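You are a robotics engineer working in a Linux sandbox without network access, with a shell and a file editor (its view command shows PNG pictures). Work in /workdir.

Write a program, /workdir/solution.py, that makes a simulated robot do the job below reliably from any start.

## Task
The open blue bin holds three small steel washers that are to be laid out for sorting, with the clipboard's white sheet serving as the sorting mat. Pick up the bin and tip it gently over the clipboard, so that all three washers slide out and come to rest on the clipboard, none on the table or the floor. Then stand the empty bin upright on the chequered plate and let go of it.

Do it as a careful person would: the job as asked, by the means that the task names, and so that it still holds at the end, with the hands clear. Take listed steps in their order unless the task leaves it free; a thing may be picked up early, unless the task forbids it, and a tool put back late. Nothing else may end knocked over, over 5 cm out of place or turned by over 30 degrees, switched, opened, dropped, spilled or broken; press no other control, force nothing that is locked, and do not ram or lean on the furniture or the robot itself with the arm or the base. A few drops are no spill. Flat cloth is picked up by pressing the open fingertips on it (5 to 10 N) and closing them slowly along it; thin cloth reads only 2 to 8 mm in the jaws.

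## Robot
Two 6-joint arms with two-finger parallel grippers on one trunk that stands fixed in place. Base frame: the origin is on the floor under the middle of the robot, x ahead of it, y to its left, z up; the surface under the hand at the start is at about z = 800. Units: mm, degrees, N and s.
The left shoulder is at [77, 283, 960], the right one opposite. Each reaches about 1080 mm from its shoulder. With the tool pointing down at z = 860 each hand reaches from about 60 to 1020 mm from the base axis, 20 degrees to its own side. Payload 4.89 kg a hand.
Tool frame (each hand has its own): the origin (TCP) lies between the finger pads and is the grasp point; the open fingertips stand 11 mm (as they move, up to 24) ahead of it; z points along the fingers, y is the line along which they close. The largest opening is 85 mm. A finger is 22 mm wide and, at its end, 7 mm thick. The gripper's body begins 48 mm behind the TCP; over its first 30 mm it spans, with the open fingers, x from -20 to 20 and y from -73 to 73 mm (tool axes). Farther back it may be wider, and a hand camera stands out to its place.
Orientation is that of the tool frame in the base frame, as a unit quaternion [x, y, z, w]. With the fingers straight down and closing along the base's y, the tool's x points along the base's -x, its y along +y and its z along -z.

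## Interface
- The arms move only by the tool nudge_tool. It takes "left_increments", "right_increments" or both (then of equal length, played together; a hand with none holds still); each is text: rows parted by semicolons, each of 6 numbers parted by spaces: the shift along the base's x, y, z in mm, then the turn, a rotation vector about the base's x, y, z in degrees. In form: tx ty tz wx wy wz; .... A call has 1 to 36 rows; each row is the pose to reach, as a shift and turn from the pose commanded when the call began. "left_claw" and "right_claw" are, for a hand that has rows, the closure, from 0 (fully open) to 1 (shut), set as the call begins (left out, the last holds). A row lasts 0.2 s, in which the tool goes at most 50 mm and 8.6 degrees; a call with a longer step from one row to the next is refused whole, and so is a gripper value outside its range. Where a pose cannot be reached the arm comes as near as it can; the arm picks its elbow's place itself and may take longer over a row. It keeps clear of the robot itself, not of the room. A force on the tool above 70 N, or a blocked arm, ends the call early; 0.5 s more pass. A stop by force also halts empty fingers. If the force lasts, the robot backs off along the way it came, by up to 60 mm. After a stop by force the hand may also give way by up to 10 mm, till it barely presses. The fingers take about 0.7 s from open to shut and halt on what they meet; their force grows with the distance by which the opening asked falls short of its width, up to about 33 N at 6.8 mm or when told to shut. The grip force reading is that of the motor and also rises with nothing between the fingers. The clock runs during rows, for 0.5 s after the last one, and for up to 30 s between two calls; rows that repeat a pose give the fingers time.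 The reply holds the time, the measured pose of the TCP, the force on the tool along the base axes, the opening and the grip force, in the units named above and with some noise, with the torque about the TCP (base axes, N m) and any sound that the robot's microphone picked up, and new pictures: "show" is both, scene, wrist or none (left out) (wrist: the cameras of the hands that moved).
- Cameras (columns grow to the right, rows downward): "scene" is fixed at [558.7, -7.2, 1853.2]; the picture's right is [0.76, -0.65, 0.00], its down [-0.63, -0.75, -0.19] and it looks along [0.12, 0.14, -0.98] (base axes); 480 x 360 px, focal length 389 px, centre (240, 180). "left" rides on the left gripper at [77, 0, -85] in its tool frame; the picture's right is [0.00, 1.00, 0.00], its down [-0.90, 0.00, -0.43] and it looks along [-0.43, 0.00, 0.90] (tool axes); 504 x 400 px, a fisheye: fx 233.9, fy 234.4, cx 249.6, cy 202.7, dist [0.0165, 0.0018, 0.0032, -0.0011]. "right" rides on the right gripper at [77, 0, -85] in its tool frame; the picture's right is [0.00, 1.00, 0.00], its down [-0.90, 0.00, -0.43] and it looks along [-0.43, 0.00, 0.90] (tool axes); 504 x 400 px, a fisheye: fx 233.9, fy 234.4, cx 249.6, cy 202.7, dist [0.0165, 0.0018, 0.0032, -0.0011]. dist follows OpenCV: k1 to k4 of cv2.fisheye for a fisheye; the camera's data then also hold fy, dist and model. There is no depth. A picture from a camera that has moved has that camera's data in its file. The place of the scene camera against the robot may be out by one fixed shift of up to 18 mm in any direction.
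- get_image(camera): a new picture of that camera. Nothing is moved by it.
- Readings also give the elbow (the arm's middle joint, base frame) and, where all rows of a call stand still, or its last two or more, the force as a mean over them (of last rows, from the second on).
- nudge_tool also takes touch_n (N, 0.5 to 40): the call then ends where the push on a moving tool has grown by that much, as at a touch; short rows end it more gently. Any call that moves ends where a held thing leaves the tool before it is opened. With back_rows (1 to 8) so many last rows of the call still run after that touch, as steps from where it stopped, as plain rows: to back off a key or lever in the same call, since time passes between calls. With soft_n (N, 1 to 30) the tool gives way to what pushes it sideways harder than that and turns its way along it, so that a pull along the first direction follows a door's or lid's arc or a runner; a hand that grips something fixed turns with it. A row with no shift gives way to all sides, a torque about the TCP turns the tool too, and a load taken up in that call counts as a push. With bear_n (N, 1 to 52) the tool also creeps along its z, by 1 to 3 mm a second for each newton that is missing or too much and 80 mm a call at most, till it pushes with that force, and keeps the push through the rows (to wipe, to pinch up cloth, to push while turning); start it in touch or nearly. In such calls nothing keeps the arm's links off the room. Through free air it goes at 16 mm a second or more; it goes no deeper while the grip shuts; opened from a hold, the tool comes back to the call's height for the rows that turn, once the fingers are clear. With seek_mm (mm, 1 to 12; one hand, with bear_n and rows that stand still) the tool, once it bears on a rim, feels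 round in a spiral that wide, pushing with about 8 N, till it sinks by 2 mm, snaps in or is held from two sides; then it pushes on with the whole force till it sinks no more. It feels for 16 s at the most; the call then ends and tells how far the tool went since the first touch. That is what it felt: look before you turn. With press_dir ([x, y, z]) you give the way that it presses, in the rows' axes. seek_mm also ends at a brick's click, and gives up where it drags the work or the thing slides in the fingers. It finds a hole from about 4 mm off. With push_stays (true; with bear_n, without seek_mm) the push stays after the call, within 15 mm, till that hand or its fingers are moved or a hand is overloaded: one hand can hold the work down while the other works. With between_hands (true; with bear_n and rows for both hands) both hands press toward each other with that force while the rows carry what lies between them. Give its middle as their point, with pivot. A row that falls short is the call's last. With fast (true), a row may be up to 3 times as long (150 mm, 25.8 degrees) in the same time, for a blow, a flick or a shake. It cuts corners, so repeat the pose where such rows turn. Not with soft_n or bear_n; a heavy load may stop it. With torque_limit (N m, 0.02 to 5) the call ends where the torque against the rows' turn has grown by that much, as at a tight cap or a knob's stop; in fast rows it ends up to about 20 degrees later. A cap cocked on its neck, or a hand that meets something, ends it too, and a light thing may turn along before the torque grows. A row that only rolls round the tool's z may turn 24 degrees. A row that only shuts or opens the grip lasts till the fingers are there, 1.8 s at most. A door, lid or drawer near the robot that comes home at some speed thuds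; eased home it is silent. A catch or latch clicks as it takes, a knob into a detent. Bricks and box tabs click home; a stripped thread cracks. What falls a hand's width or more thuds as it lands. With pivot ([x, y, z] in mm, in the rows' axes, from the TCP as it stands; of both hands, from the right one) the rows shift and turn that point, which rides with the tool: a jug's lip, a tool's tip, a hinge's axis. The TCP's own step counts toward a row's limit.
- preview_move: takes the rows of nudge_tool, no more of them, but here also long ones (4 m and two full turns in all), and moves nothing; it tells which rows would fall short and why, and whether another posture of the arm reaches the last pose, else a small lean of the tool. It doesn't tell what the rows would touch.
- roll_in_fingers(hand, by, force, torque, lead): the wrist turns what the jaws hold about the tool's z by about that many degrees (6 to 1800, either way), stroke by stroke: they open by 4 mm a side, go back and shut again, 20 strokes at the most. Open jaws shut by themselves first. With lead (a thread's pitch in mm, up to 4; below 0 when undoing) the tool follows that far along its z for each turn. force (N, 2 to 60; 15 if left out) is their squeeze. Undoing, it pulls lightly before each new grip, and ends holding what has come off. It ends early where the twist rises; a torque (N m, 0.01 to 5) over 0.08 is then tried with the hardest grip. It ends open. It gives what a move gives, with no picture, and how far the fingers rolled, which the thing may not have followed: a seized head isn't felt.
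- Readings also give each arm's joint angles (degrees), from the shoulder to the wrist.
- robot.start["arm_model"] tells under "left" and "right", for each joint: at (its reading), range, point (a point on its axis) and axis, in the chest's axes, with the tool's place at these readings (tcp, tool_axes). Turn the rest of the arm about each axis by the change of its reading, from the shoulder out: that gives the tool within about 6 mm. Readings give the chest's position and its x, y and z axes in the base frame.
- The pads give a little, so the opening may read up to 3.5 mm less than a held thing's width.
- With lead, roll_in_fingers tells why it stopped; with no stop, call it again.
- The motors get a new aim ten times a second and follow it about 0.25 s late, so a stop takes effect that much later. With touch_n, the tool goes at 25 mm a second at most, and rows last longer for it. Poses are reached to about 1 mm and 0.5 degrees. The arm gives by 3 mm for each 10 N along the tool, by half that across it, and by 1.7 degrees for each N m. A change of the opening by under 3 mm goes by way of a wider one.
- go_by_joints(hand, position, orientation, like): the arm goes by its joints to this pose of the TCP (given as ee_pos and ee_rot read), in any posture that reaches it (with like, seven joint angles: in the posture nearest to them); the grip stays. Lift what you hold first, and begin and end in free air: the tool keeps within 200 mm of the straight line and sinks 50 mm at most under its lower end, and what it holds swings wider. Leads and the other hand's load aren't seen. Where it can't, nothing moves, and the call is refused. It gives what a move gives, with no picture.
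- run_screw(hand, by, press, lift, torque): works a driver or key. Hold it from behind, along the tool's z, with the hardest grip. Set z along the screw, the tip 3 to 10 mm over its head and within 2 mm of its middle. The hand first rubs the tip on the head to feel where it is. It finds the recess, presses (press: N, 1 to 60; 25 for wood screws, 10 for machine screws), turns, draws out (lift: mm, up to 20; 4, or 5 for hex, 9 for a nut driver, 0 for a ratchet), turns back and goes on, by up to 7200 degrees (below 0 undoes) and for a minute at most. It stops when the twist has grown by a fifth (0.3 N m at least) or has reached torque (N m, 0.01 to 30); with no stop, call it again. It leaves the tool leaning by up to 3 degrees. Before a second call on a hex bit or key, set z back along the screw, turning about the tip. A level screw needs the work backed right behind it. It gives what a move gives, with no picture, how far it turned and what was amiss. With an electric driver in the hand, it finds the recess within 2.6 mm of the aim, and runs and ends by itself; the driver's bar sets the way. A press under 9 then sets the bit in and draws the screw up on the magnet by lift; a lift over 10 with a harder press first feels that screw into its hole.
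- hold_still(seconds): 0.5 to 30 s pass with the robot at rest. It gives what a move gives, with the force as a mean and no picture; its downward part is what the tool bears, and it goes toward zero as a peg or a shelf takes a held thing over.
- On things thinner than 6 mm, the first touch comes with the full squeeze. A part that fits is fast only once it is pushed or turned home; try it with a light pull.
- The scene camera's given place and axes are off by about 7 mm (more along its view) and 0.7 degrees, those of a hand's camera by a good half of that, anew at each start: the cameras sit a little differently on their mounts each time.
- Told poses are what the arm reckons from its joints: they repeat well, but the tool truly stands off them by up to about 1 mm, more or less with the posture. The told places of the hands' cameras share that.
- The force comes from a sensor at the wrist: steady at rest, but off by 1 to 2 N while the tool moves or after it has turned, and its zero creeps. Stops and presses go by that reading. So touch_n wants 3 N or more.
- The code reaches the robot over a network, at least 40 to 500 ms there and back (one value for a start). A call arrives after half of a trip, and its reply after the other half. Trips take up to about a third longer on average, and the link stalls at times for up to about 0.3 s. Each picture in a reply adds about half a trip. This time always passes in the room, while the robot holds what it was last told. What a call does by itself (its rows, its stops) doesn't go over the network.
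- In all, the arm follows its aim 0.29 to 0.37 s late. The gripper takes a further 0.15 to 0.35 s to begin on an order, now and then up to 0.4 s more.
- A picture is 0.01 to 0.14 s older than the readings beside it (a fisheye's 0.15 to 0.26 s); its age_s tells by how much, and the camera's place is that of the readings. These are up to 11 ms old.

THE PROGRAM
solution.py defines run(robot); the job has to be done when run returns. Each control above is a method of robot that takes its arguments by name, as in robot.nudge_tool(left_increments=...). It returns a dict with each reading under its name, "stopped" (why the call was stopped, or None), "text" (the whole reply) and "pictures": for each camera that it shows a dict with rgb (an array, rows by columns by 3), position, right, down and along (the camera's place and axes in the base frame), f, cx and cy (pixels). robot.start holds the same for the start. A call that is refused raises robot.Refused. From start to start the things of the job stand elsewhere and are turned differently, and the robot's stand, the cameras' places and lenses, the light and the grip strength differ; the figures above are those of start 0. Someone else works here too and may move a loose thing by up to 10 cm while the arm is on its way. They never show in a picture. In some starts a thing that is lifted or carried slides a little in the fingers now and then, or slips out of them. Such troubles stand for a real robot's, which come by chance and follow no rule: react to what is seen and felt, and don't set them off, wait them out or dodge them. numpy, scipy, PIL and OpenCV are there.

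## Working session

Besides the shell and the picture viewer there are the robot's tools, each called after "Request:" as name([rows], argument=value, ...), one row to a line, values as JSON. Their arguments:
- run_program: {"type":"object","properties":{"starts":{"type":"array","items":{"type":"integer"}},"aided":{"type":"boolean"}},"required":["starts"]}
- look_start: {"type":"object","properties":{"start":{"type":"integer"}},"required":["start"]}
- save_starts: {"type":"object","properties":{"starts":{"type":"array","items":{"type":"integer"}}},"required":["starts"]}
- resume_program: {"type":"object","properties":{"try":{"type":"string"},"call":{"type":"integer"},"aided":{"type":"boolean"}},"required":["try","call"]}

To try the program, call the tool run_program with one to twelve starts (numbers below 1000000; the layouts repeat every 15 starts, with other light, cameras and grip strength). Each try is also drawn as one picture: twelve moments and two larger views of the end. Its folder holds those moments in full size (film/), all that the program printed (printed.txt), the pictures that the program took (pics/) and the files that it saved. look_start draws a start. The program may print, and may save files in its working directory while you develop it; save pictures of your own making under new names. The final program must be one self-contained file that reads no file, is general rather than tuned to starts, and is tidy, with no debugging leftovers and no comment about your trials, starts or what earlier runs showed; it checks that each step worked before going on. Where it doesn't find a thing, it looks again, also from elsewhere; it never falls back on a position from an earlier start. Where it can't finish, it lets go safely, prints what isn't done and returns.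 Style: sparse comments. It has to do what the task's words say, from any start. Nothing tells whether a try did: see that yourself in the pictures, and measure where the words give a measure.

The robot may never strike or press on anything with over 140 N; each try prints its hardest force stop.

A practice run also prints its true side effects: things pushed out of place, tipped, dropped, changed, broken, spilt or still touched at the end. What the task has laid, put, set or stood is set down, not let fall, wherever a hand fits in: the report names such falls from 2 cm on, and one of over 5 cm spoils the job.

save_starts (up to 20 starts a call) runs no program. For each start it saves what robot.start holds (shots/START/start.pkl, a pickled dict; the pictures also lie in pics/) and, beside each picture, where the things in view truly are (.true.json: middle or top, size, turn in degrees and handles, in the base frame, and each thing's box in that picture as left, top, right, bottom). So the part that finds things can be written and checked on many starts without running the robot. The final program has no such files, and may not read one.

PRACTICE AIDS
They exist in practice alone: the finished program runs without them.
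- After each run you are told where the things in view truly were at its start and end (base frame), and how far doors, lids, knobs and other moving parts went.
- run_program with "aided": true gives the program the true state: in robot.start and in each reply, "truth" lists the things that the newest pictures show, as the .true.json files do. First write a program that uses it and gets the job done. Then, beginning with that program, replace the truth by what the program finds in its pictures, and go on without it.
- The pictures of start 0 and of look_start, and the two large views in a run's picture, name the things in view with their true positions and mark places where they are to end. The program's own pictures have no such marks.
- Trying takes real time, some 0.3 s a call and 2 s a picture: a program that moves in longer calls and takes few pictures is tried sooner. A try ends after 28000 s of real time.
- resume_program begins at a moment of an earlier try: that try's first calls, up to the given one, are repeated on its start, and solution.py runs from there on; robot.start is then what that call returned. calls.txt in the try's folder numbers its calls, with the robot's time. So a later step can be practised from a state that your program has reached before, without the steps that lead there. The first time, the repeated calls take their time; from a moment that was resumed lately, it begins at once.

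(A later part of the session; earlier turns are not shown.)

```bash
cd /workdir && for s in 1 2 3 4 5 6; do echo == $s; grep -E "^ *[0-9.]+ #" runs/010_start$s/printed.txt | grep -E "hold|grasp|closed|standing|regrasp|pour" | sed -E 's/ tilt 0.0 roll 0.0//g' | cut -c1-190; grep -E "TRUE (clip|cheq)" runs/010_start$s/printed.txt; done
```

```text
== 1
  0.0 #0 grasp left <-15 72 108.4 yaw -180.0 tilt 135.0 roll 0.0> <725 -275 800.1 yaw 0.1 tilt 0.0 roll -0.0> <574 4 805.0 yaw 0.0> <902 96 820.0 yaw 154.0> [1050.0, 347.5]
 15.7 #3 standing 0.88 <735 -270 807.8 yaw 0.1 tilt 0.5 roll 0.0>
 17.0 #5 standing 0.89 <736 -269 808.1 yaw 0.2 tilt 0.6 roll 0.2>
 20.5 #7 standing 0.87 <736 -270 807.5 yaw 0.2 tilt 0.7 roll -0.2>
 23.1 #9 closed 0.72 <736 -268 807.6 yaw 0.4 tilt 0.8 roll -0.3> 3.30 (0.90 -0.20 1.00)
 25.0 #11 hold 0.75 <737 -264 842.3 yaw 0.7 tilt 2.4 roll 2.4> <-16 72 109.1 yaw 179.5 tilt 134.3 roll 1.8> 3.30 (-0.70 0.00 -3.80)
 25.0 #14 hold 0.73 <736 -263 842.6 yaw 0.7 tilt 2.5 roll 2.5> <-15 72 108.7 yaw 179.5 tilt 134.3 roll 1.9> 3.30 (-0.70 0.00 -3.80)
 25.0 #14 pour 4.33 (60.68 [-0.0, 0.0, -0.0])
 30.2 #18 hold 0.60 <567 -35 845.5 yaw 60.4 tilt 0.4 roll -0.2> <-15 72 110.2 yaw 179.7 tilt 134.4 roll 1.7> 3.30 (0.30 -0.10 -4.00)
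 36.1 #22 hold 0.84 <707 109 917.6 yaw 61.2 tilt 39.2 roll -0.3> <-15 71 110.6 yaw 179.4 tilt 134.2 roll 1.5> 3.30 (-0.10 1.20 -4.20)
 40.6 #26 hold 0.86 <585 130 948.1 yaw 60.2 tilt 76.1 roll 0.5> <-15 72 109.7 yaw 179.2 tilt 134.3 roll 1.8> 3.30 (-1.70 1.10 -4.20)
 53.7 #28 hold 0.51 <559 34 972.1 yaw 61.3 tilt 116.2 roll -0.0> <-16 72 109.8 yaw 179.5 tilt 134.3 roll 1.7> 3.30 (-1.10 0.40 -4.10)
 59.4 #32 hold 0.86 <524 -25 947.5 yaw 60.5 tilt 49.9 roll 0.3> <-16 72 110.0 yaw 179.5 tilt 134.5 roll 1.8> 3.30 (0.30 -0.50 -3.80)
 63.7 #36 hold 0.81 <568 -30 845.5 yaw 60.3 tilt 0.3 roll -0.2> <-16 71 110.4 yaw 179.8 tilt 135.0 roll 1.7> 3.30 (0.50 0.20 -3.20)
 68.5 #40 hold 0.90 <917 105 846.0 yaw 64.4 tilt 0.4 roll 0.2> <-14 71 110.0 yaw 179.7 tilt 135.1 roll 1.5> 3.30 (-0.30 -0.70 -3.80)
 72.2 #44 hold 0.91 <771 268 845.7 yaw 38.0 tilt 0.2 roll 0.1> <-16 72 109.6 yaw 179.9 tilt 134.7 roll 1.7> 3.30 (2.20 -1.10 -3.50)
 75.5 #48 hold 0.89 <873 139 846.7 yaw 64.7 tilt 0.0 roll -0.0> <-14 72 109.7 yaw 179.7 tilt 135.2 roll 1.9> 3.30 (1.10 0.00 -3.40)
           TRUE clipboard [581.0, 13.0, 809.0] 0.0 0
           TRUE chequered [914.0, 101.0, 810.0] -26.0 0
== 2
  0.0 #0 grasp left <-15 72 108.4 yaw -180.0 tilt 135.0 roll 0.0> <779 -41 800.0 yaw -0.3 tilt 0.0 roll -0.0> <626 204 805.0 yaw -3.0> <1118 292 820.0 yaw 80.0> [1112.5, 577.5]
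 16.2 #3 standing 0.73 <779 -40 807.0 yaw 0.0 tilt 0.5 roll -0.4>
 20.4 #5 standing 0.87 <780 -41 805.5 yaw -0.2 tilt 0.8 roll -0.8>
 23.0 #7 closed 0.72 <780 -42 806.0 yaw -0.5 tilt 0.7 roll -0.7> 3.30 (0.30 -0.10 -0.80)
 24.9 #9 hold 0.72 <781 -39 843.4 yaw -0.3 tilt 1.7 roll 1.7> <-19 74 109.9 yaw -179.7 tilt 134.8 roll 1.5> 3.30 (-0.10 0.50 -4.20)
 24.9 #12 hold 0.68 <781 -39 844.1 yaw -0.3 tilt 1.5 roll 1.5> <-19 74 109.4 yaw -179.7 tilt 134.7 roll 1.3> 3.30 (-0.10 0.50 -4.20)
 24.9 #12 pour 4.67 (74.65 [-0.0, 0.0, -0.0])
 30.5 #16 hold 0.61 <613 160 845.8 yaw 74.9 tilt 0.7 roll 0.7> <-19 76 109.0 yaw 179.9 tilt 134.8 roll 2.0> 3.30 (-0.30 -3.10 -4.40)
 34.5 #20 hold 0.70 <599 105 918.4 yaw 75.5 tilt 39.4 roll 0.1> <-18 76 108.0 yaw 179.3 tilt 134.7 roll 2.0> 3.00 (-1.30 -3.20 -6.20)
 38.3 #24 hold 0.61 <593 82 951.2 yaw 74.7 tilt 76.4 roll -0.3> <-18 75 107.0 yaw 179.6 tilt 134.6 roll 1.7> 3.30 (-1.40 -3.80 -7.40)
 44.9 #26 hold 0.65 <615 143 974.3 yaw 75.4 tilt 116.3 roll -0.7> <-17 74 106.9 yaw -179.7 tilt 134.4 roll 1.3> 3.30 (-0.30 -0.50 -6.00)
 50.6 #30 hold 0.68 <597 79 943.8 yaw 74.5 tilt 50.4 roll -0.4> <-21 74 108.6 yaw -179.5 tilt 134.2 roll 1.1> 3.00 (0.30 0.30 -2.50)
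 54.3 #34 hold 0.86 <621 160 843.7 yaw 75.3 tilt 0.5 roll 0.5> <-20 75 110.6 yaw -179.8 tilt 134.8 roll 1.5> 3.30 (0.30 0.30 0.20)
 60.5 #38 hold 0.89 <1131 289 846.3 yaw 35.2 tilt 1.0 roll -0.6> <-20 74 111.0 yaw -179.9 tilt 134.6 roll 0.9> 3.30 (0.60 1.50 1.00)
 63.7 #42 hold 0.92 <1013 411 846.6 yaw 49.8 tilt 0.2 roll 0.0> <-19 75 110.3 yaw -180.0 tilt 134.9 roll 1.2> 3.30 (1.20 1.00 0.00)
 66.9 #46 hold 0.89 <1115 280 844.7 yaw 35.1 tilt 0.1 roll -0.1> <-20 74 111.3 yaw -180.0 tilt 135.0 roll 0.8> 3.30 (0.60 1.80 0.80)
           TRUE clipboard [626.0, 208.0, 809.0] -3.0 0
           TRUE chequered [1116.0, 286.0, 810.0] 80.0 0
== 3
  0.0 #0 grasp left <-15 72 108.4 yaw -180.0 tilt 135.0 roll 0.0> <678 -377 800.1 yaw -0.0 tilt 0.0 roll -0.0> <570 -44 805.0 yaw 6.0> <858 44 820.0 yaw 161.0> [1004.5, 247.5]
 15.4 #3 standing 0.86 <676 -374 801.2 yaw 0.4 tilt 0.3 roll 0.2>
 19.0 #5 standing 0.91 <676 -375 800.9 yaw 0.3 tilt 0.1 roll 0.0>
 21.8 #7 closed 0.73 <676 -375 801.2 yaw 0.5 tilt 0.3 roll 0.2> 3.20 (-0.10 1.30 0.70)
 23.9 #9 hold 0.68 <676 -370 843.6 yaw 0.9 tilt 1.7 roll 1.7> <-15 72 108.6 yaw 179.5 tilt 135.2 roll 1.3> 3.20 (0.00 1.30 -3.60)
 23.9 #12 hold 0.69 <677 -370 843.5 yaw 0.9 tilt 1.7 roll 1.7> <-15 72 108.6 yaw 179.5 tilt 135.0 roll 1.4> 3.20 (0.00 1.30 -3.60)
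 23.9 #12 pour 4.23 (45.87 [-0.0, 0.0, -0.0])
 29.5 #16 hold 0.59 <546 -76 845.8 yaw 45.6 tilt 0.7 roll -0.6> <-17 70 110.1 yaw 179.8 tilt 135.0 roll 0.7> 3.20 (-0.70 0.40 -3.80)
 35.3 #20 hold 0.82 <651 -97 909.8 yaw 45.9 tilt 38.9 roll 0.3> <-16 70 120.1 yaw 179.4 tilt 135.5 roll 1.2> 2.80 (0.40 0.10 -3.30)
 40.6 #24 hold 0.65 <485 -139 947.0 yaw 45.8 tilt 76.3 roll 0.2> <-18 70 120.8 yaw 179.3 tilt 135.4 roll 1.3> 3.20 (-0.40 -2.10 -2.50)
 47.5 #26 hold 0.72 <540 -85 971.6 yaw 46.2 tilt 116.2 roll 0.1> <-20 70 120.5 yaw 179.4 tilt 135.4 roll 0.9> 3.20 (-0.30 -1.10 -2.90)
 53.4 #30 hold 0.77 <494 -129 943.9 yaw 45.4 tilt 46.9 roll -0.1> <-17 70 121.7 yaw 179.7 tilt 138.4 roll 1.0> 2.80 (0.60 1.20 -3.60)
 57.6 #34 hold 0.77 <551 -71 844.5 yaw 45.9 tilt 4.0 roll -0.2> <-16 69 123.9 yaw 179.8 tilt 142.4 roll 0.8> 3.20 (0.50 3.40 -4.40)
 62.6 #38 hold 0.89 <854 48 834.7 yaw 11.6 tilt 0.9 roll 0.9> <-16 71 134.2 yaw 179.2 tilt 141.9 roll 1.5> 3.20 (0.60 2.30 -4.00)
           TRUE clipboard [570.0, -35.0, 809.0] 6.0 0
           TRUE chequered [856.0, 47.0, 810.0] -19.0 0
== 4
  0.0 #0 grasp left <-15 -72 108.4 yaw -180.0 tilt 135.0 roll 0.0> <822 -145 800.0 yaw -0.4> <618 188 805.0 yaw -126.0> <1074 240 820.0 yaw 141.0> [1123.8, 483.8]
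 15.9 #3 standing 0.81 <829 -141 802.9 yaw 0.4 tilt 0.1 roll -0.1>
 19.2 #5 standing 0.76 <830 -139 802.0 yaw 0.5 tilt 0.4 roll 0.4>
 21.5 #7 closed 0.53 <829 -139 802.3 yaw -1.4 tilt 2.4 roll -1.9> 3.10 (1.30 -0.50 1.60)
 23.3 #9 hold 0.53 <830 -142 842.0 yaw -0.7 tilt 1.2 roll -1.1> <-16 -74 110.7 yaw -178.9 tilt 134.7 roll -0.6> 3.10 (-0.40 0.70 -3.40)
 23.3 #12 hold 0.57 <829 -143 842.7 yaw -0.9 tilt 1.6 roll -1.5> <-14 -73 109.6 yaw -178.7 tilt 134.9 roll -1.1> 3.10 (-0.40 0.70 -3.40)
 23.3 #12 pour 4.93 (119.14 [-73.9, 30.5, -0.0])
 30.6 #16 hold 0.50 <548 203 842.9 yaw 119.4 tilt 0.8 roll -0.4> <-16 -75 113.1 yaw -179.1 tilt 135.3 roll -1.1> 3.10 (4.40 1.00 -3.20)
 36.0 #20 hold 0.61 <776 213 911.5 yaw 118.1 tilt 38.6 roll 0.5> <-16 -76 120.7 yaw -178.5 tilt 136.7 roll -0.9> 3.10 (3.10 1.40 -2.50)
 40.8 #24 hold 0.64 <660 97 943.6 yaw 119.8 tilt 73.1 roll -0.6> <-15 -76 120.6 yaw -178.4 tilt 139.5 roll -1.5> 3.10 (4.00 1.60 -3.50)
 47.2 #26 hold 0.69 <625 166 973.2 yaw 119.2 tilt 116.3 roll -0.3> <-14 -76 120.8 yaw -178.1 tilt 139.5 roll -1.5> 3.10 (0.50 0.40 -4.40)
 52.7 #30 hold 0.69 <629 119 946.5 yaw 118.9 tilt 50.0 roll -0.2> <-14 -77 120.9 yaw -177.9 tilt 139.7 roll -1.8> 2.90 (0.70 0.00 -3.80)
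 56.5 #34 hold 0.74 <547 204 845.2 yaw 119.5 tilt 0.3 roll -0.3> <-14 -77 121.1 yaw -178.0 tilt 139.9 roll -1.9> 3.10 (-0.10 -0.60 -3.30)
 67.4 #39 hold 0.72 <1083 234 844.1 yaw -39.9 tilt 1.0 roll -1.0> <-12 -75 120.9 yaw -177.3 tilt 140.0 roll -3.0> 3.10 (7.50 4.00 -2.50)
 71.1 #43 hold 0.73 <926 70 846.8 yaw -44.6 tilt 1.0 roll 0.9> <-12 -75 121.8 yaw -177.4 tilt 140.0 roll -2.3> 3.10 (7.70 3.80 -3.20)
 74.0 #47 hold 0.72 <1023 192 845.3 yaw -39.8 tilt 0.1 roll 0.1> <-12 -75 122.4 yaw -177.5 tilt 140.0 roll -2.3> 3.10 (7.60 3.30 -3.40)
           TRUE clipboard [629.0, 187.0, 809.0] -126.0 0
           TRUE chequered [1093.0, 244.0, 810.0] 142.0 0
           TRUE chequered [1093.0, 244.0, 810.0] 141.0 0
== 5
  0.0 #0 grasp left <-15 -72 108.4 yaw -180.0 tilt 135.0 roll 0.0> <680 -262 800.2 yaw -0.4 tilt 0.0 roll -0.0> <630 76 805.0 yaw 140.0> <942 172 820.0 yaw 104.0> [1003.2, 365.4]
 15.5 #3 standing 0.79 <676 -259 800.5 yaw 0.6 tilt 1.0 roll 0.4>
 19.3 #5 standing 0.72 <677 -259 800.1 yaw 0.8 tilt 1.2 roll 0.5>
 22.4 #7 closed 0.59 <676 -257 800.5 yaw 1.0 tilt 0.9 roll 0.2> 3.10 (-0.80 0.20 0.40)
 24.7 #9 hold 0.51 <678 -261 815.8 yaw 0.9 tilt 1.9 roll -1.8> <-17 -75 136.1 yaw 179.5 tilt 135.2 roll -1.8> 3.10 (-0.20 -1.30 -3.70)
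 24.7 #12 hold 0.53 <677 -260 815.7 yaw 0.9 tilt 1.6 roll -1.5> <-16 -76 136.5 yaw 179.6 tilt 135.3 roll -1.5> 3.10 (-0.20 -1.30 -3.70)
 24.7 #12 pour 5.66 (60.87 [-0.0, 0.0, -0.0])
 30.8 #16 hold 0.52 <616 65 845.3 yaw 60.8 tilt 0.8 roll -0.1> <-15 -74 137.0 yaw 180.0 tilt 135.8 roll -1.7> 3.10 (-1.00 -0.40 -3.10)
 34.8 #20 hold 0.54 <732 -4 852.2 yaw 61.3 tilt 4.5 roll -0.4> <-19 -74 136.4 yaw 179.3 tilt 135.1 roll -1.9> 3.10 (-0.80 -0.40 -3.80)
 40.9 #24 hold 0.70 <570 -7 950.2 yaw 59.8 tilt 75.4 roll -0.4> <-16 -74 135.8 yaw 179.8 tilt 135.3 roll -1.3> 3.10 (1.80 -0.50 -3.00)
 48.3 #26 hold 0.71 <608 58 974.3 yaw 60.3 tilt 115.6 roll -0.2> <-13 -74 136.0 yaw 180.0 tilt 136.1 roll -0.5> 3.10 (0.70 0.60 -4.00)
 54.3 #30 hold 0.65 <577 -3 945.1 yaw 61.5 tilt 50.0 roll -0.8> <-15 -75 135.5 yaw 180.0 tilt 136.3 roll -1.5> 3.10 (-1.00 -0.40 -3.50)
 58.9 #34 hold 0.78 <618 59 844.9 yaw 61.1 tilt 0.8 roll -0.6> <-16 -74 136.2 yaw 179.9 tilt 136.1 roll -1.9> 3.10 (-3.60 0.00 -3.30)
 64.3 #38 hold 0.75 <931 172 841.4 yaw 13.7 tilt 1.1 roll -1.0> <-14 -76 138.8 yaw -179.8 tilt 136.4 roll -2.9> 3.10 (-3.40 0.10 -3.60)
           TRUE clipboard [623.0, 70.0, 809.0] 140.0 0
           TRUE chequered [937.0, 171.0, 810.0] 103.0 0
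== 6
  0.0 #0 grasp left <-15 72 108.4 yaw -180.0 tilt 135.0 roll 0.0> <729 -171 800.0 yaw 0.3 tilt 0.0 roll -0.0> <634 140 805.0 yaw 54.0> <990 108 820.0 yaw 20.0> [1043.5, 454.5]
 15.6 #3 standing 0.87 <727 -176 802.0 yaw -0.1 tilt 0.3 roll -0.2>
 20.1 #5 standing 0.82 <728 -176 801.3 yaw -0.1 tilt 0.4 roll -0.3>
 23.4 #7 closed 0.71 <727 -181 802.1 yaw 1.3 tilt 1.8 roll 1.8> 3.20 (0.70 0.60 1.00)
 26.2 #9 hold 0.68 <728 -181 842.5 yaw 1.4 tilt 0.9 roll 0.9> <-13 80 111.0 yaw 178.4 tilt 135.4 roll 1.0> 3.20 (0.40 0.40 -2.70)
 26.2 #12 hold 0.72 <728 -181 841.9 yaw 1.6 tilt 0.8 roll 0.8> <-12 80 111.8 yaw 178.2 tilt 135.7 roll 1.0> 3.20 (0.40 0.40 -2.70)
 26.2 #12 pour 1.54 (76.64 [-0.0, 0.0, -0.0])
 34.5 #16 hold 0.58 <638 97 843.5 yaw 76.1 tilt 0.7 roll -0.5> <-13 78 115.1 yaw 178.7 tilt 135.6 roll 0.1> 3.20 (3.10 1.60 -4.70)
 40.5 #20 hold 0.74 <623 42 918.1 yaw 76.3 tilt 38.9 roll 1.8> <-10 79 112.8 yaw 177.8 tilt 136.0 roll 1.9> 2.80 (4.20 1.10 -3.30)
 46.3 #24 hold 0.63 <625 12 946.7 yaw 78.0 tilt 76.6 roll -0.1> <-12 78 115.5 yaw 177.7 tilt 135.6 roll 0.8> 3.20 (5.70 0.70 -1.90)
 54.9 #26 hold 0.64 <640 90 973.6 yaw 75.9 tilt 115.8 roll -0.2> <-11 78 113.1 yaw 177.5 tilt 135.9 roll 1.6> 3.20 (2.10 0.30 -3.20)
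 61.5 #30 hold 0.66 <625 22 947.1 yaw 76.5 tilt 50.1 roll 0.1> <-10 79 113.5 yaw 177.5 tilt 136.2 roll 1.8> 2.80 (-0.10 1.10 -4.10)
 67.5 #34 hold 0.81 <644 97 846.1 yaw 75.5 tilt 1.2 roll -1.1> <-13 77 114.8 yaw 178.6 tilt 135.7 roll 0.5> 3.20 (-3.40 1.50 -5.70)
 74.3 #38 hold 0.87 <992 101 834.6 yaw 19.7 tilt 0.4 roll -0.3> <-14 78 126.6 yaw 179.1 tilt 135.4 roll -0.1> 3.20 (-5.20 0.50 -4.60)
           TRUE clipboard [630.0, 143.0, 809.0] 54.0 0
           TRUE chequered [988.0, 108.0, 810.0] 20.0 0
```

Request:
run_program(starts=[7,8,9,10,13,14], aided=true)

```text
start 7: the program ran to its end; ended at 149 s after 79 calls; force stops 0; side effects: none; picture: runs/011_start7/film.png
truly, at the start (base frame, mm): parts bin middle [745.0, -190.0, 862.0], turned 90.0 degrees; clipboard middle [555.0, 94.0, 809.0], turned -19.0 degrees; washer middle [760.0, -210.0, 805.0], turned -90.0 degrees; washer middle [745.0, -170.0, 805.0], turned -90.0 degrees; washer middle [725.0, -200.0, 805.0], turned -90.0 degrees; chequered calibration plate middle [879.0, 312.0, 810.0], turned 77.0 degrees
truly, at the end (base frame, mm): parts bin middle [884.0, 341.0, 882.0], turned -163.0 degrees; clipboard middle [555.0, 94.0, 809.0], turned -19.0 degrees; washer middle [594.0, 55.0, 806.0], turned 24.0 degrees; washer middle [549.0, 77.0, 806.0], turned -39.0 degrees; washer middle [570.0, 67.0, 806.0], turned -98.0 degrees; chequered calibration plate middle [879.0, 312.0, 810.0], turned 77.0 degrees
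l 0.0>
109.9 #56 place 1.26 <874 316 820.0 yaw 77.0 tilt 0.0 roll 0.0>
           TRUE parts bin [876.0, 309.0, 907.0] 167.0 3
           TRUE yellow cy [1085.0, 450.0, 896.0] -90.0 0
           TRUE parts bin [876.0, 310.0, 907.0] 167.0 3
           TRUE parts bin [876.0, 309.0, 907.0] 167.0 3
117.2 #60 hold 0.88 <873 317 839.1 yaw 77.1 tilt 1.2 roll 0.7> <-9 68 129.0 yaw 179.7 tilt 147.9 roll -0.4> 2.80 (2.40 0.60 -2.10)
117.2 #60 track plate 0.12 0.41 <722 440 820.0 yaw 75.0 tilt 0.0 roll 0.0>
117.2 #60 place 0.21 <722 440 820.0 yaw 75.0 tilt 0.0 roll 0.0>
           TRUE parts bin [723.0, 435.0, 907.0] 165.0 3
           TRUE parts bin [724.0, 435.0, 907.0] 165.0 3
122.7 #64 hold 0.95 <723 443 839.6 yaw 75.1 tilt 1.4 roll -0.1> <-9 68 135.8 yaw 179.7 tilt 149.2 roll -0.5> 2.80 (2.80 0.70 -2.30)
122.7 #64 track plate 0.15 1.10 <878 344 820.0 yaw 167.0 tilt 0.0 roll 0.0>
122.7 #64 place 3.72 <878 344 820.0 yaw 107.0 tilt 0.0 roll 0.0>
           TRUE parts bin [883.0, 339.0, 914.0] -163.0 2
127.9 #68 hold 0.95 <878 343 846.0 yaw 107.0 tilt 0.3 roll 0.2> <-9 68 136.0 yaw 179.6 tilt 149.2 roll -0.1> 2.80 (1.30 1.70 -3.00)
127.9 #68 track plate 0.18 0.52 <854 244 820.0 yaw 168.0 tilt 0.0 roll 0.0>
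           TRUE parts bin [882.0, 339.0, 898.0] -163.0 2
           TRUE parts bin [885.0, 340.0, 885.0] -163.0 1
134.5 #70 stopped stopped in row 5 (left hand): the force on the tool changed by as much as was asked; the commanded pose now lies on the row's line, as far along as the tool got time: 134.5
left_ee_pos: [815.8, 315.4, 955.1]
left_ee_rot: [0.574, 0.776, 0.162, -0.207]
left_contact_force: [0.3, 0.1, -1.1]
left_ft_torque: [-0.29, -0.19, -0.01]
left_finger_gap: 2.8
left_grip_force: 37.4
left_joint angles: [6.4, 49.3, 0.0, 48.3, 85.2, 118.1, -63.4]
left_elbow: [380.1, 376.8, 1237.1]
right_ee_pos: [434.0, -317.8, 1302.5]
right_ee_rot: [0.043, 0.965, -0.011, 0.259]
right_contact_force: [-0.1, 0.3, 0.3]
right_ft_torque: [-0.03, 0.04, -0.05]
right_finger_gap: 85.1
right_grip_force: 0.0
right_joint angles: [-4.9, -30.0, 0.0, 100.0, 100.1, 90.1, 0.2]
right_elbow: [-151.0, -395.1, 1328.0]
left joints allow a turn about the tool's z of: [110.0, -230.0]
chest position: [0.0, -0.1, 960.1]
chest axes: [[1.0, 0.0, 0.0], [0.0, 1.0, 0.0], [0.0, 0.0, 1.0]]
stopped in row 5 (left hand): the force on the tool changed by as much as was asked; the commanded pose now lies on the row's line, as far along as the tool got
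           TRUE parts bin [884.0, 341.0, 882.0] -163.0 0

start 8: the program ran to its end; ended at 87 s after 49 calls; force stops 0; side effects: none; picture: runs/011_start8/film.png
truly, at the start (base frame, mm): parts bin middle [730.0, -231.0, 862.0], turned 90.0 degrees; clipboard middle [604.0, 112.0, 809.0], turned 17.0 degrees; washer middle [745.0, -251.0, 805.0], turned -90.0 degrees; washer middle [730.0, -211.0, 805.0], turned -90.0 degrees; washer middle [710.0, -241.0, 805.0], turned -90.0 degrees; chequered calibration plate middle [1028.0, 34.0, 810.0], turned -98.0 degrees
truly, at the end (base frame, mm): parts bin middle [1021.0, 38.0, 882.0], turned 113.0 degrees; clipboard middle [604.0, 112.0, 809.0], turned 17.0 degrees; washer middle [644.0, 82.0, 806.0], turned -60.0 degrees; washer middle [596.0, 104.0, 806.0], turned -32.0 degrees; washer middle [614.0, 83.0, 806.0], turned 41.0 degrees; chequered calibration plate middle [1028.0, 34.0, 810.0], turned -98.0 degrees; camera swivel middle [530.0, -731.0, 1404.0], turned to -0.0 degrees (shut -75.0, open 30.0)
truly, parts that move: camera swivel turns from -75 (shut) to 30 (open) degrees: -0 at the start, -0 to -0 on the way, -0 at the end
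9> <-16 76 109.6 yaw -179.8 tilt 135.2 roll 1.8> 3.20 (-0.30 0.30 -4.10)
 23.7 #12 hold 0.71 <738 -232 843.3 yaw 0.3 tilt 2.0 roll 2.0> <-16 76 109.5 yaw -179.9 tilt 135.3 roll 1.9> 3.20 (-0.30 0.30 -4.10)
 23.7 #12 track sheet 1.23 1.35 <610 104 805.0 yaw 17.0 tilt 0.0 roll 0.0>
 23.7 #12 pour 4.76 (45.33 [-0.0, 0.0, -0.0])
           TRUE parts bin [586.0, 65.0, 913.0] 135.0 0
           TRUE parts bin [587.0, 65.0, 913.0] 135.0 0
 30.4 #16 hold 0.53 <596 66 845.7 yaw 44.3 tilt 1.2 roll -1.1> <-18 77 111.6 yaw -179.1 tilt 134.9 roll 0.8> 3.20 (-0.20 0.20 -3.80)
 30.4 #16 track sheet 0.40 0.54 <610 104 805.0 yaw 17.0 tilt 0.0 roll 0.0>
           TRUE parts bin [576.0, 56.0, 974.0] 136.0 39
 35.7 #20 hold 0.66 <553 27 919.0 yaw 45.2 tilt 39.8 roll 0.1> <-18 76 110.1 yaw -179.3 tilt 134.7 roll 1.1> 2.80 (-2.40 0.00 -4.80)
 35.7 #20 track sheet 0.84 0.99 <606 104 805.0 yaw 17.0 tilt 0.0 roll 0.0>
           TRUE parts bin [569.0, 53.0, 972.0] 135.0 76
           TRUE parts bin [569.0, 54.0, 972.0] 135.0 76
 40.8 #24 hold 0.66 <528 8 950.6 yaw 45.2 tilt 76.2 roll 0.6> <-17 76 108.5 yaw -179.8 tilt 134.6 roll 1.5> 3.20 (-4.40 -0.30 -5.90)
 40.8 #24 track sheet 0.68 0.86 <606 104 805.0 yaw 17.0 tilt 0.0 roll 0.0>
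           TRUE parts bin [623.0, 107.0, 949.0] 135.0 116
 48.2 #26 hold 0.62 <583 63 973.6 yaw 44.8 tilt 115.6 roll -0.2> <-14 77 106.9 yaw -179.9 tilt 135.1 roll 2.2> 3.20 (-2.00 0.10 -6.30)
           TRUE parts bin [565.0, 48.0, 991.0] 136.0 50
 54.4 #30 hold 0.69 <535 13 944.7 yaw 45.5 tilt 50.2 roll -0.6> <-17 76 109.3 yaw -179.6 tilt 135.0 roll 1.4> 2.80 (0.90 0.40 -2.90)
 54.4 #30 track sheet 0.92 1.07 <606 104 805.0 yaw 17.0 tilt 0.0 roll 0.0>
           TRUE parts bin [583.0, 66.0, 912.0] 136.0 0
 59.2 #34 hold 0.70 <591 67 845.1 yaw 44.9 tilt 0.8 roll -0.8> <-18 76 111.4 yaw -179.2 tilt 134.8 roll 1.1> 3.20 (4.10 1.30 -0.90)
 59.2 #34 track plate 1.68 2.33 <1030 36 820.0 yaw 82.0 tilt 0.0 roll 0.0>
 59.2 #34 place 3.68 <1030 36 820.0 yaw 22.0 tilt 0.0 roll 0.0>
           TRUE parts bin [1023.0, 37.0, 912.0] 113.0 1
           TRUE yellow cy [1070.0, 409.0, 896.0] -90.0 0
 65.9 #38 hold 0.83 <1033 37 844.9 yaw 22.4 tilt 0.9 roll 0.1> <-18 77 111.8 yaw -179.5 tilt 135.5 roll 0.8> 3.20 (4.30 0.70 -0.70)
 65.9 #38 track plate 0.22 0.35 <1030 36 820.0 yaw 82.0 tilt 0.0 roll 0.0>
           TRUE parts bin [1021.0, 36.0, 897.0] 113.0 1
           TRUE parts bin [1021.0, 37.0, 884.0] 113.0 1
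           TRUE parts bin [1021.0, 38.0, 882.0] 113.0 0

start 9: the program ran to its end; ended at 85 s after 58 calls; force stops 0; side effects: none; picture: runs/011_start9/film.png
truly, at the start (base frame, mm): parts bin middle [784.0, -140.0, 862.0], turned 90.0 degrees; clipboard middle [621.0, 199.0, 809.0], turned -89.0 degrees; washer middle [799.0, -160.0, 805.0], turned -90.0 degrees; washer middle [784.0, -120.0, 805.0], turned -90.0 degrees; washer middle [764.0, -150.0, 805.0], turned -90.0 degrees; chequered calibration plate middle [1041.0, 247.0, 810.0], turned -80.0 degrees
truly, at the end (base frame, mm): parts bin middle [1034.0, 244.0, 882.0], turned 11.0 degrees; clipboard middle [621.0, 199.0, 809.0], turned -89.0 degrees; washer middle [572.0, 214.0, 806.0], turned 119.0 degrees; washer middle [592.0, 192.0, 806.0], turned 134.0 degrees; washer middle [598.0, 169.0, 806.0], turned -123.0 degrees; chequered calibration plate middle [1041.0, 247.0, 810.0], turned -80.0 degrees; camera swivel middle [530.0, -731.0, 1404.0], turned to -0.0 degrees (shut -75.0, open 30.0)
truly, parts that move: camera swivel turns from -75 (shut) to 30 (open) degrees: -0 at the start, -0 to -0 on the way, -0 at the end
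 0.20)
 42.6 #25 track sheet 0.85 0.85 <618 196 805.0 yaw -89.0 tilt 0.0 roll 0.0>
           TRUE parts bin [584.0, 192.0, 939.0] -75.0 109
           TRUE parts bin [584.0, 192.0, 939.0] -76.0 109
 49.0 #27 hold 0.67 <647 205 961.3 yaw -166.1 tilt 109.3 roll -0.7> <-13 -75 124.8 yaw -178.3 tilt 142.1 roll -0.5> 3.10 (1.30 0.30 -3.30)
           TRUE parts bin [656.0, 211.0, 992.0] -74.0 49
           TRUE parts bin [656.0, 211.0, 991.0] -74.0 49
 55.0 #31 hold 0.69 <705 223 946.5 yaw -165.5 tilt 49.3 roll -1.1> <-12 -76 124.0 yaw -177.7 tilt 142.9 roll -1.7> 3.10 (0.20 0.00 -4.50)
 55.0 #31 track sheet 0.87 0.87 <618 196 805.0 yaw -89.0 tilt 0.0 roll 0.0>
           TRUE parts bin [631.0, 204.0, 910.0] -74.0 2
           TRUE parts bin [631.0, 205.0, 909.0] -74.0 2
           TRUE parts bin [630.0, 204.0, 909.0] -74.0 3
 58.7 #35 hold 0.67 <627 201 839.2 yaw -164.7 tilt 1.8 roll 0.2> <-15 -75 131.6 yaw -178.6 tilt 145.0 roll -1.4> 3.10 (-1.00 -0.40 -4.40)
 58.7 #35 track plate 1.65 1.65 <1046 248 820.0 yaw 100.0 tilt 0.0 roll 0.0>
 58.7 #35 place 0.81 <1046 248 820.0 yaw -80.0 tilt 0.0 roll 0.0>
           TRUE parts bin [1042.0, 248.0, 909.0] 11.0 2
           TRUE yellow cy [1124.0, 500.0, 896.0] -90.0 0
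           TRUE parts bin [1043.0, 249.0, 909.0] 11.0 2
           TRUE parts bin [1042.0, 249.0, 910.0] 11.0 2
 63.9 #39 hold 0.73 <1043 247 840.0 yaw -80.6 tilt 1.6 roll -0.5> <-12 -74 136.8 yaw -178.4 tilt 145.4 roll -1.4> 3.10 (-1.50 -0.10 -3.00)
 63.9 #39 track plate 0.22 0.45 <886 108 820.0 yaw -3.0 tilt 0.0 roll 0.0>
 63.9 #39 place 3.52 <886 108 820.0 yaw -78.0 tilt 0.0 roll 0.0>
           TRUE parts bin [886.0, 108.0, 915.0] 13.0 1
           TRUE parts bin [886.0, 107.0, 915.0] 13.0 1
           TRUE parts bin [886.0, 108.0, 915.0] 13.0 1
 67.4 #43 hold 0.74 <886 109 846.1 yaw -78.1 tilt 0.9 roll 0.4> <-13 -73 136.5 yaw -178.5 tilt 145.1 roll -1.3> 3.10 (-1.40 -0.40 -3.00)
 67.4 #43 track plate 0.14 0.57 <1034 244 820.0 yaw 10.0 tilt 0.0 roll 0.0>
 67.4 #43 place 3.60 <1034 244 820.0 yaw -80.0 tilt 0.0 roll 0.0>
           TRUE parts bin [1034.0, 245.0, 916.0] 12.0 1
 70.9 #47 hold 0.78 <1034 245 846.5 yaw -79.2 tilt 0.6 roll 0.6> <-13 -72 137.5 yaw -178.7 tilt 145.2 roll -1.0> 3.10 (-1.80 -0.30 -2.70)
 70.9 #47 track plate 0.20 0.48 <866 76 820.0 yaw 135.0 tilt 0.0 roll 0.0>
           TRUE parts bin [1035.0, 244.0, 899.0] 11.0 1
           TRUE parts bin [1034.0, 244.0, 886.0] 11.0 1
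           TRUE parts bin [1034.0, 244.0, 882.0] 11.0 0

start 10: the program crashed; ended at 62 s after 30 calls; force stops 0; side effects: parts bin blue was dropped, not set down; picture: runs/011_start10/film.png
truly, at the start (base frame, mm): parts bin middle [680.0, -179.0, 862.0], turned 90.0 degrees; clipboard middle [555.0, 73.0, 809.0], turned -162.0 degrees; washer middle [695.0, -199.0, 805.0], turned -90.0 degrees; washer middle [680.0, -159.0, 805.0], turned -90.0 degrees; washer middle [660.0, -189.0, 805.0], turned -90.0 degrees; chequered calibration plate middle [876.0, 178.0, 810.0], turned 126.0 degrees
truly, at the end (base frame, mm): parts bin middle [774.0, -369.0, 862.0], turned -106.0 degrees; clipboard middle [555.0, 73.0, 809.0], turned -162.0 degrees; washer middle [474.0, -203.0, 801.0], turned -95.0 degrees; washer middle [545.0, -217.0, 801.0], turned 72.0 degrees; washer middle [514.0, -359.0, 801.0], turned -67.0 degrees; chequered calibration plate middle [876.0, 178.0, 810.0], turned 126.0 degrees; upper clamp knob middle [539.0, -646.0, 1109.0], turned to 0.0 degrees (shut 0.0, open 180.0); camera swivel middle [480.0, -681.0, 1404.0], turned to -0.0 degrees (shut -75.0, open 30.0); depth camera middle [499.0, -670.0, 1475.0], turned to 20.0 degrees (shut 0.0, open 35.0)
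truly, parts that move: camera swivel turns from -75 (shut) to 30 (open) degrees: -0 at the start, -0 to -0 on the way, -0 at the end; upper clamp knob turns from 0 (shut) to 180 (open) degrees: 0 at the start, 0 to 0 on the way, 0 at the end; depth camera turns from 0 (shut) to 35 (open) degrees: 20 at the start, 20 to 20 on the way, 20 at the end
 tool changed by as much as was asked; the commanded pose now lies on the row's line, as far along as the tool got
 51.7 #27 hold 0.84 <602 -230 893.1 yaw -167.5 tilt 58.5 roll 0.3> <-5 77 145.2 yaw 179.3 tilt 164.3 roll -0.5> 2.80 (0.50 1.30 -0.30)
           TRUE parts bin [776.0, -365.0, 866.0] -106.0 1
 58.4 #28 stopped stopped in row 29 (left hand): the held thing left the tool; the commanded pose is now the measured one time: 58.4
left_ee_pos: [541.2, -328.7, 1027.4]
left_ee_rot: [-0.008, 0.9, 0.009, 0.437]
left_contact_force: [0.5, 0.8, 1.5]
left_ft_torque: [0.06, 0.13, -0.04]
left_finger_gap: 0.0
left_grip_force: 35.1
left_joint angles: [59.4, 51.5, 0.0, 53.1, 136.3, 133.4, 47.5]
left_elbow: [224.0, 130.0, 1223.9]
right_ee_pos: [434.4, -317.6, 1302.3]
right_ee_rot: [0.041, 0.965, -0.011, 0.258]
right_contact_force: [0.8, -0.3, 0.3]
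right_ft_torque: [0.04, 0.12, 0.05]
right_finger_gap: 85.2
right_grip_force: 0.1
right_joint angles: [-5.1, -30.0, 0.0, 100.0, 99.9, 89.9, -0.2]
right_elbow: [-151.0, -394.0, 1328.0]
left joints allow a turn about the tool's z of: [220.0, -120.0]
chest position: [0.2, 0.3, 960.1]
chest axes: [[1.0, 0.0001, -0.0002], [-0.0001, 1.0, -0.0002], [0.0002, 0.0002, 1.0]]
stopped in row 29 (left hand): the held thing left the tool; the commanded pose is now the measured one
           TRUE parts bin [774.0, -369.0, 862.0] -106.0 0
Traceback (most recent call last):
  File "solution.py", line 970, in run
    _run(_Spy(robot))
    ~~~~^^^^^^^^^^^^^
  File "solution.py", line 931, in run
    job.do()
    ~~~~~~^^
  File "solution.py", line 918, in do
    self.pour()
    ~~~~~~~~~^^
  File "solution.py", line 891, in pour
    self.carry(shift(z=15) @ pouring(self.sheet, *way, np.arange(116, 49, -6)))
    ~~~~~~~~~~^^^^^^^^^^^^^^^^^^^^^^^^^^^^^^^^^^^^^^^^^^^^^^^^^^^^^^^^^^^^^^^^^
  File "solution.py", line 866, in carry
    self.lost()
    ~~~~~~~~~^^
  File "solution.py", line 820, in lost
    self.park(self.planner.hand)
    ~~~~~~~~~^^^^^^^^^^^^^^^^^^^
  File "solution.py", line 730, in park
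    stopped = self.travel(Planner(hand, self.post, known or [start]), goal)
  File "solution.py", line 719, in travel
    path = [raised, *path]
           ^^^^^^^^^^^^^^^
TypeError: Value after * must be an iterable, not NoneType

start 13: the program crashed; ended at 48 s after 38 calls; force stops 0; side effects: parts bin blue is still touched; picture: runs/011_start13/film.png
truly, at the start (base frame, mm): parts bin middle [687.0, -190.0, 862.0], turned 90.0 degrees; clipboard middle [587.0, 100.0, 809.0], turned 0.0 degrees; washer middle [702.0, -210.0, 805.0], turned -90.0 degrees; washer middle [687.0, -170.0, 805.0], turned -90.0 degrees; washer middle [667.0, -200.0, 805.0], turned -90.0 degrees; chequered calibration plate middle [896.0, 155.0, 810.0], turned 19.0 degrees
truly, at the end (base frame, mm): parts bin middle [891.0, 155.0, 910.0], turned 110.0 degrees; clipboard middle [587.0, 100.0, 809.0], turned 0.0 degrees; washer middle [911.0, 142.0, 852.0], turned -70.0 degrees; washer middle [883.0, 175.0, 852.0], turned -70.0 degrees; washer middle [875.0, 140.0, 853.0], turned -70.0 degrees; chequered calibration plate middle [896.0, 155.0, 810.0], turned 19.0 degrees; yellow cylinder middle [1027.0, 450.0, 896.0], turned -90.0 degrees
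ed fell short time: 41.8
left_ee_pos: [756.0, -104.4, 960.3]
left_ee_rot: [0.827, 0.46, 0.279, -0.165]
left_contact_force: [0.3, 0.0, -3.5]
left_ft_torque: [-0.13, -0.19, 0.04]
left_finger_gap: 3.3
left_grip_force: 35.4
left_joint angles: [37.9, 75.1, 0.0, 1.2, 70.4, 127.5, -81.9]
left_elbow: [380.0, 162.1, 1069.0]
left hand out of reach, approached as far as the arm can: row 1 (row 1: joint 3 at its end (1 is at the shoulder); short by 24.0 mm and 4.0 degrees)
right_ee_pos: [434.0, -318.2, 1302.7]
right_ee_rot: [0.043, 0.965, -0.013, 0.259]
right_contact_force: [-0.9, 1.1, 0.5]
right_ft_torque: [-0.08, -0.06, -0.07]
right_finger_gap: 85.1
right_grip_force: 0.1
right_joint angles: [-4.8, -30.0, 0.0, 100.1, 100.2, 90.3, 0.2]
right_elbow: [-151.0, -394.9, 1327.8]
left joints allow a turn about the tool's z of: [90.0, -250.0]
chest position: [0.2, -0.0, 960.1]
chest axes: [[1.0, 0.0, -0.0001], [0.0, 1.0, 0.0], [0.0001, 0.0, 1.0]]
 41.8 #34 hold 0.50 <694 -64 849.2 yaw 57.9 tilt 6.9 roll -0.5> <-15 -74 109.6 yaw -179.2 tilt 135.3 roll -1.3> 3.30 (0.30 0.00 -3.50)
 41.8 #34 track plate 1.27 1.71 <894 156 820.0 yaw 19.0 tilt 0.0 roll 0.0>
 41.8 #34 place 0.88 <894 156 820.0 yaw 19.0 tilt 0.0 roll 0.0>
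           TRUE parts bin [891.0, 155.0, 910.0] 110.0 0
           TRUE yellow cy [1027.0, 450.0, 896.0] -90.0 0
 46.5 #38 hold 0.48 <891 155 846.8 yaw 19.3 tilt 0.8 roll -0.3> <-14 -74 108.4 yaw -179.3 tilt 134.9 roll -2.0> 3.30 (1.20 -0.50 -4.00)
 46.5 #38 track plate 0.08 0.47 <1050 -8 820.0 yaw 68.0 tilt 0.0 roll 0.0>
 46.5 #38 place inf None
Traceback (most recent call last):
  File "solution.py", line 970, in run
    _run(_Spy(robot))
    ~~~~^^^^^^^^^^^^^
  File "solution.py", line 931, in run
    job.do()
    ~~~~~~^^
  File "solution.py", line 919, in do
    self.put_on_plate()
    ~~~~~~~~~~~~~~~~~^^
  File "solution.py", line 902, in put_on_plate
    self.carry(bins, mm=45, degrees=8)
    ~~~~~~~~~~^^^^^^^^^^^^^^^^^^^^^^^^
  File "solution.py", line 862, in carry
    stopped = self.follow(np.asarray(bins) @ self.grip, mm=mm, degrees=degrees, **guards)
                          ~~~~~~~~~~~~~~~~~^~~~~~~~~~~
ValueError: matmul: Input operand 0 does not have enough dimensions (has 0, gufunc core with signature (n?,k),(k,m?)->(n?,m?) requires 1)

start 14: the program ran to its end; ended at 81 s after 49 calls; force stops 0; side effects: none; picture: runs/011_start14/film.png
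truly, at the start (base frame, mm): parts bin middle [730.0, -53.0, 862.0], turned 90.0 degrees; clipboard middle [601.0, 203.0, 809.0], turned -14.0 degrees; washer middle [745.0, -73.0, 805.0], turned -90.0 degrees; washer middle [730.0, -33.0, 805.0], turned -90.0 degrees; washer middle [710.0, -63.0, 805.0], turned -90.0 degrees; chequered calibration plate middle [927.0, 401.0, 810.0], turned -178.0 degrees
truly, at the end (base frame, mm): parts bin middle [930.0, 404.0, 882.0], turned 138.0 degrees; clipboard middle [601.0, 203.0, 809.0], turned -14.0 degrees; washer middle [625.0, 187.0, 806.0], turned 2.0 degrees; washer middle [577.0, 201.0, 806.0], turned -3.0 degrees; washer middle [599.0, 178.0, 806.0], turned 28.0 degrees; chequered calibration plate middle [927.0, 401.0, 810.0], turned -178.0 degrees; camera swivel middle [530.0, -681.0, 1404.0], turned to -0.0 degrees (shut -75.0, open 30.0); depth camera middle [549.0, -670.0, 1475.0], turned to 20.0 degrees (shut 0.0, open 35.0); upper clamp knob middle [589.0, -646.0, 1109.0], turned to 0.0 degrees (shut 0.0, open 180.0)
truly, parts that move: camera swivel turns from -75 (shut) to 30 (open) degrees: -0 at the start, -0 to -0 on the way, -0 at the end; depth camera turns from 0 (shut) to 35 (open) degrees: 20 at the start, 20 to 20 on the way, 20 at the end; upper clamp knob turns from 0 (shut) to 180 (open) degrees: 0 at the start, 0 to 0 on the way, 0 at the end
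arts bin [601.0, 200.0, 945.0] 163.0 116
 46.8 #26 hold 0.68 <584 148 974.8 yaw 74.2 tilt 116.1 roll -0.2> <-10 -76 105.6 yaw -177.8 tilt 135.6 roll -1.9> 3.20 (-2.00 0.70 -4.10)
           TRUE parts bin [582.0, 129.0, 984.0] 165.0 50
 52.8 #30 hold 0.68 <566 83 944.9 yaw 74.1 tilt 49.6 roll -0.8> <-11 -78 105.7 yaw -177.4 tilt 135.9 roll -2.5> 2.80 (-0.30 -0.80 -1.60)
 52.8 #30 track sheet 0.89 1.11 <598 200 805.0 yaw -14.0 tilt 0.0 roll 0.0>
           TRUE parts bin [589.0, 157.0, 908.0] 167.0 1
           TRUE parts bin [589.0, 157.0, 907.0] 167.0 1
           TRUE parts bin [589.0, 158.0, 908.0] 167.0 1
 57.0 #34 hold 0.74 <586 157 844.4 yaw 74.6 tilt 0.4 roll 0.3> <-13 -77 107.4 yaw -177.8 tilt 136.1 roll -2.4> 2.80 (0.70 -1.70 0.20)
 57.0 #34 track plate 0.96 1.73 <926 404 820.0 yaw 2.0 tilt 0.0 roll 0.0>
 57.0 #34 place 4.64 <926 404 820.0 yaw 47.0 tilt 0.0 roll 0.0>
           TRUE parts bin [928.0, 403.0, 908.0] 139.0 1
           TRUE yellow cy [1070.0, 587.0, 896.0] -90.0 0
 62.8 #38 hold 0.77 <924 404 844.5 yaw 47.8 tilt 0.8 roll 0.8> <-12 -76 108.9 yaw -178.7 tilt 135.8 roll -1.5> 3.20 (1.80 -2.00 -0.50)
 62.8 #38 track plate 0.14 0.39 <926 404 820.0 yaw 2.0 tilt 0.0 roll 0.0>
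           TRUE parts bin [930.0, 404.0, 894.0] 138.0 0
           TRUE parts bin [929.0, 404.0, 883.0] 138.0 0
 67.7 #40 stopped stopped in row 5 (left hand): the force on the tool changed by as much as was asked; the commanded pose now lies on the row's line, as far along as the tool got time: 67.7
left_ee_pos: [972.9, 342.8, 927.2]
left_ee_rot: [0.847, 0.374, 0.34, -0.168]
left_contact_force: [-0.6, 0.2, -2.1]
left_ft_torque: [-0.18, -0.21, -0.03]
left_finger_gap: 2.8
left_grip_force: 36.1
left_joint angles: [5.2, 58.7, 0.0, 50.7, 138.5, 125.3, -136.6]
left_elbow: [420.9, 380.0, 1181.0]
right_ee_pos: [433.7, -317.3, 1302.2]
right_ee_rot: [0.043, 0.965, -0.012, 0.258]
right_contact_force: [-0.1, 0.6, 0.2]
right_ft_torque: [-0.12, 0.02, -0.01]
right_finger_gap: 85.2
right_grip_force: 0.0
right_joint angles: [-4.8, -29.9, 0.0, 100.0, 100.0, 90.2, 0.3]
right_elbow: [-151.0, -395.0, 1328.3]
left joints allow a turn about the tool's z of: [30.0, -310.0]
chest position: [-0.1, -0.1, 960.0]
chest axes: [[1.0, 0.0, -0.0001], [0.0, 1.0, 0.0], [0.0001, 0.0, 1.0]]
stopped in row 5 (left hand): the force on the tool changed by as much as was asked; the commanded pose now lies on the row's line, as far along as the tool got
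           TRUE parts bin [930.0, 404.0, 882.0] 138.0 0
```

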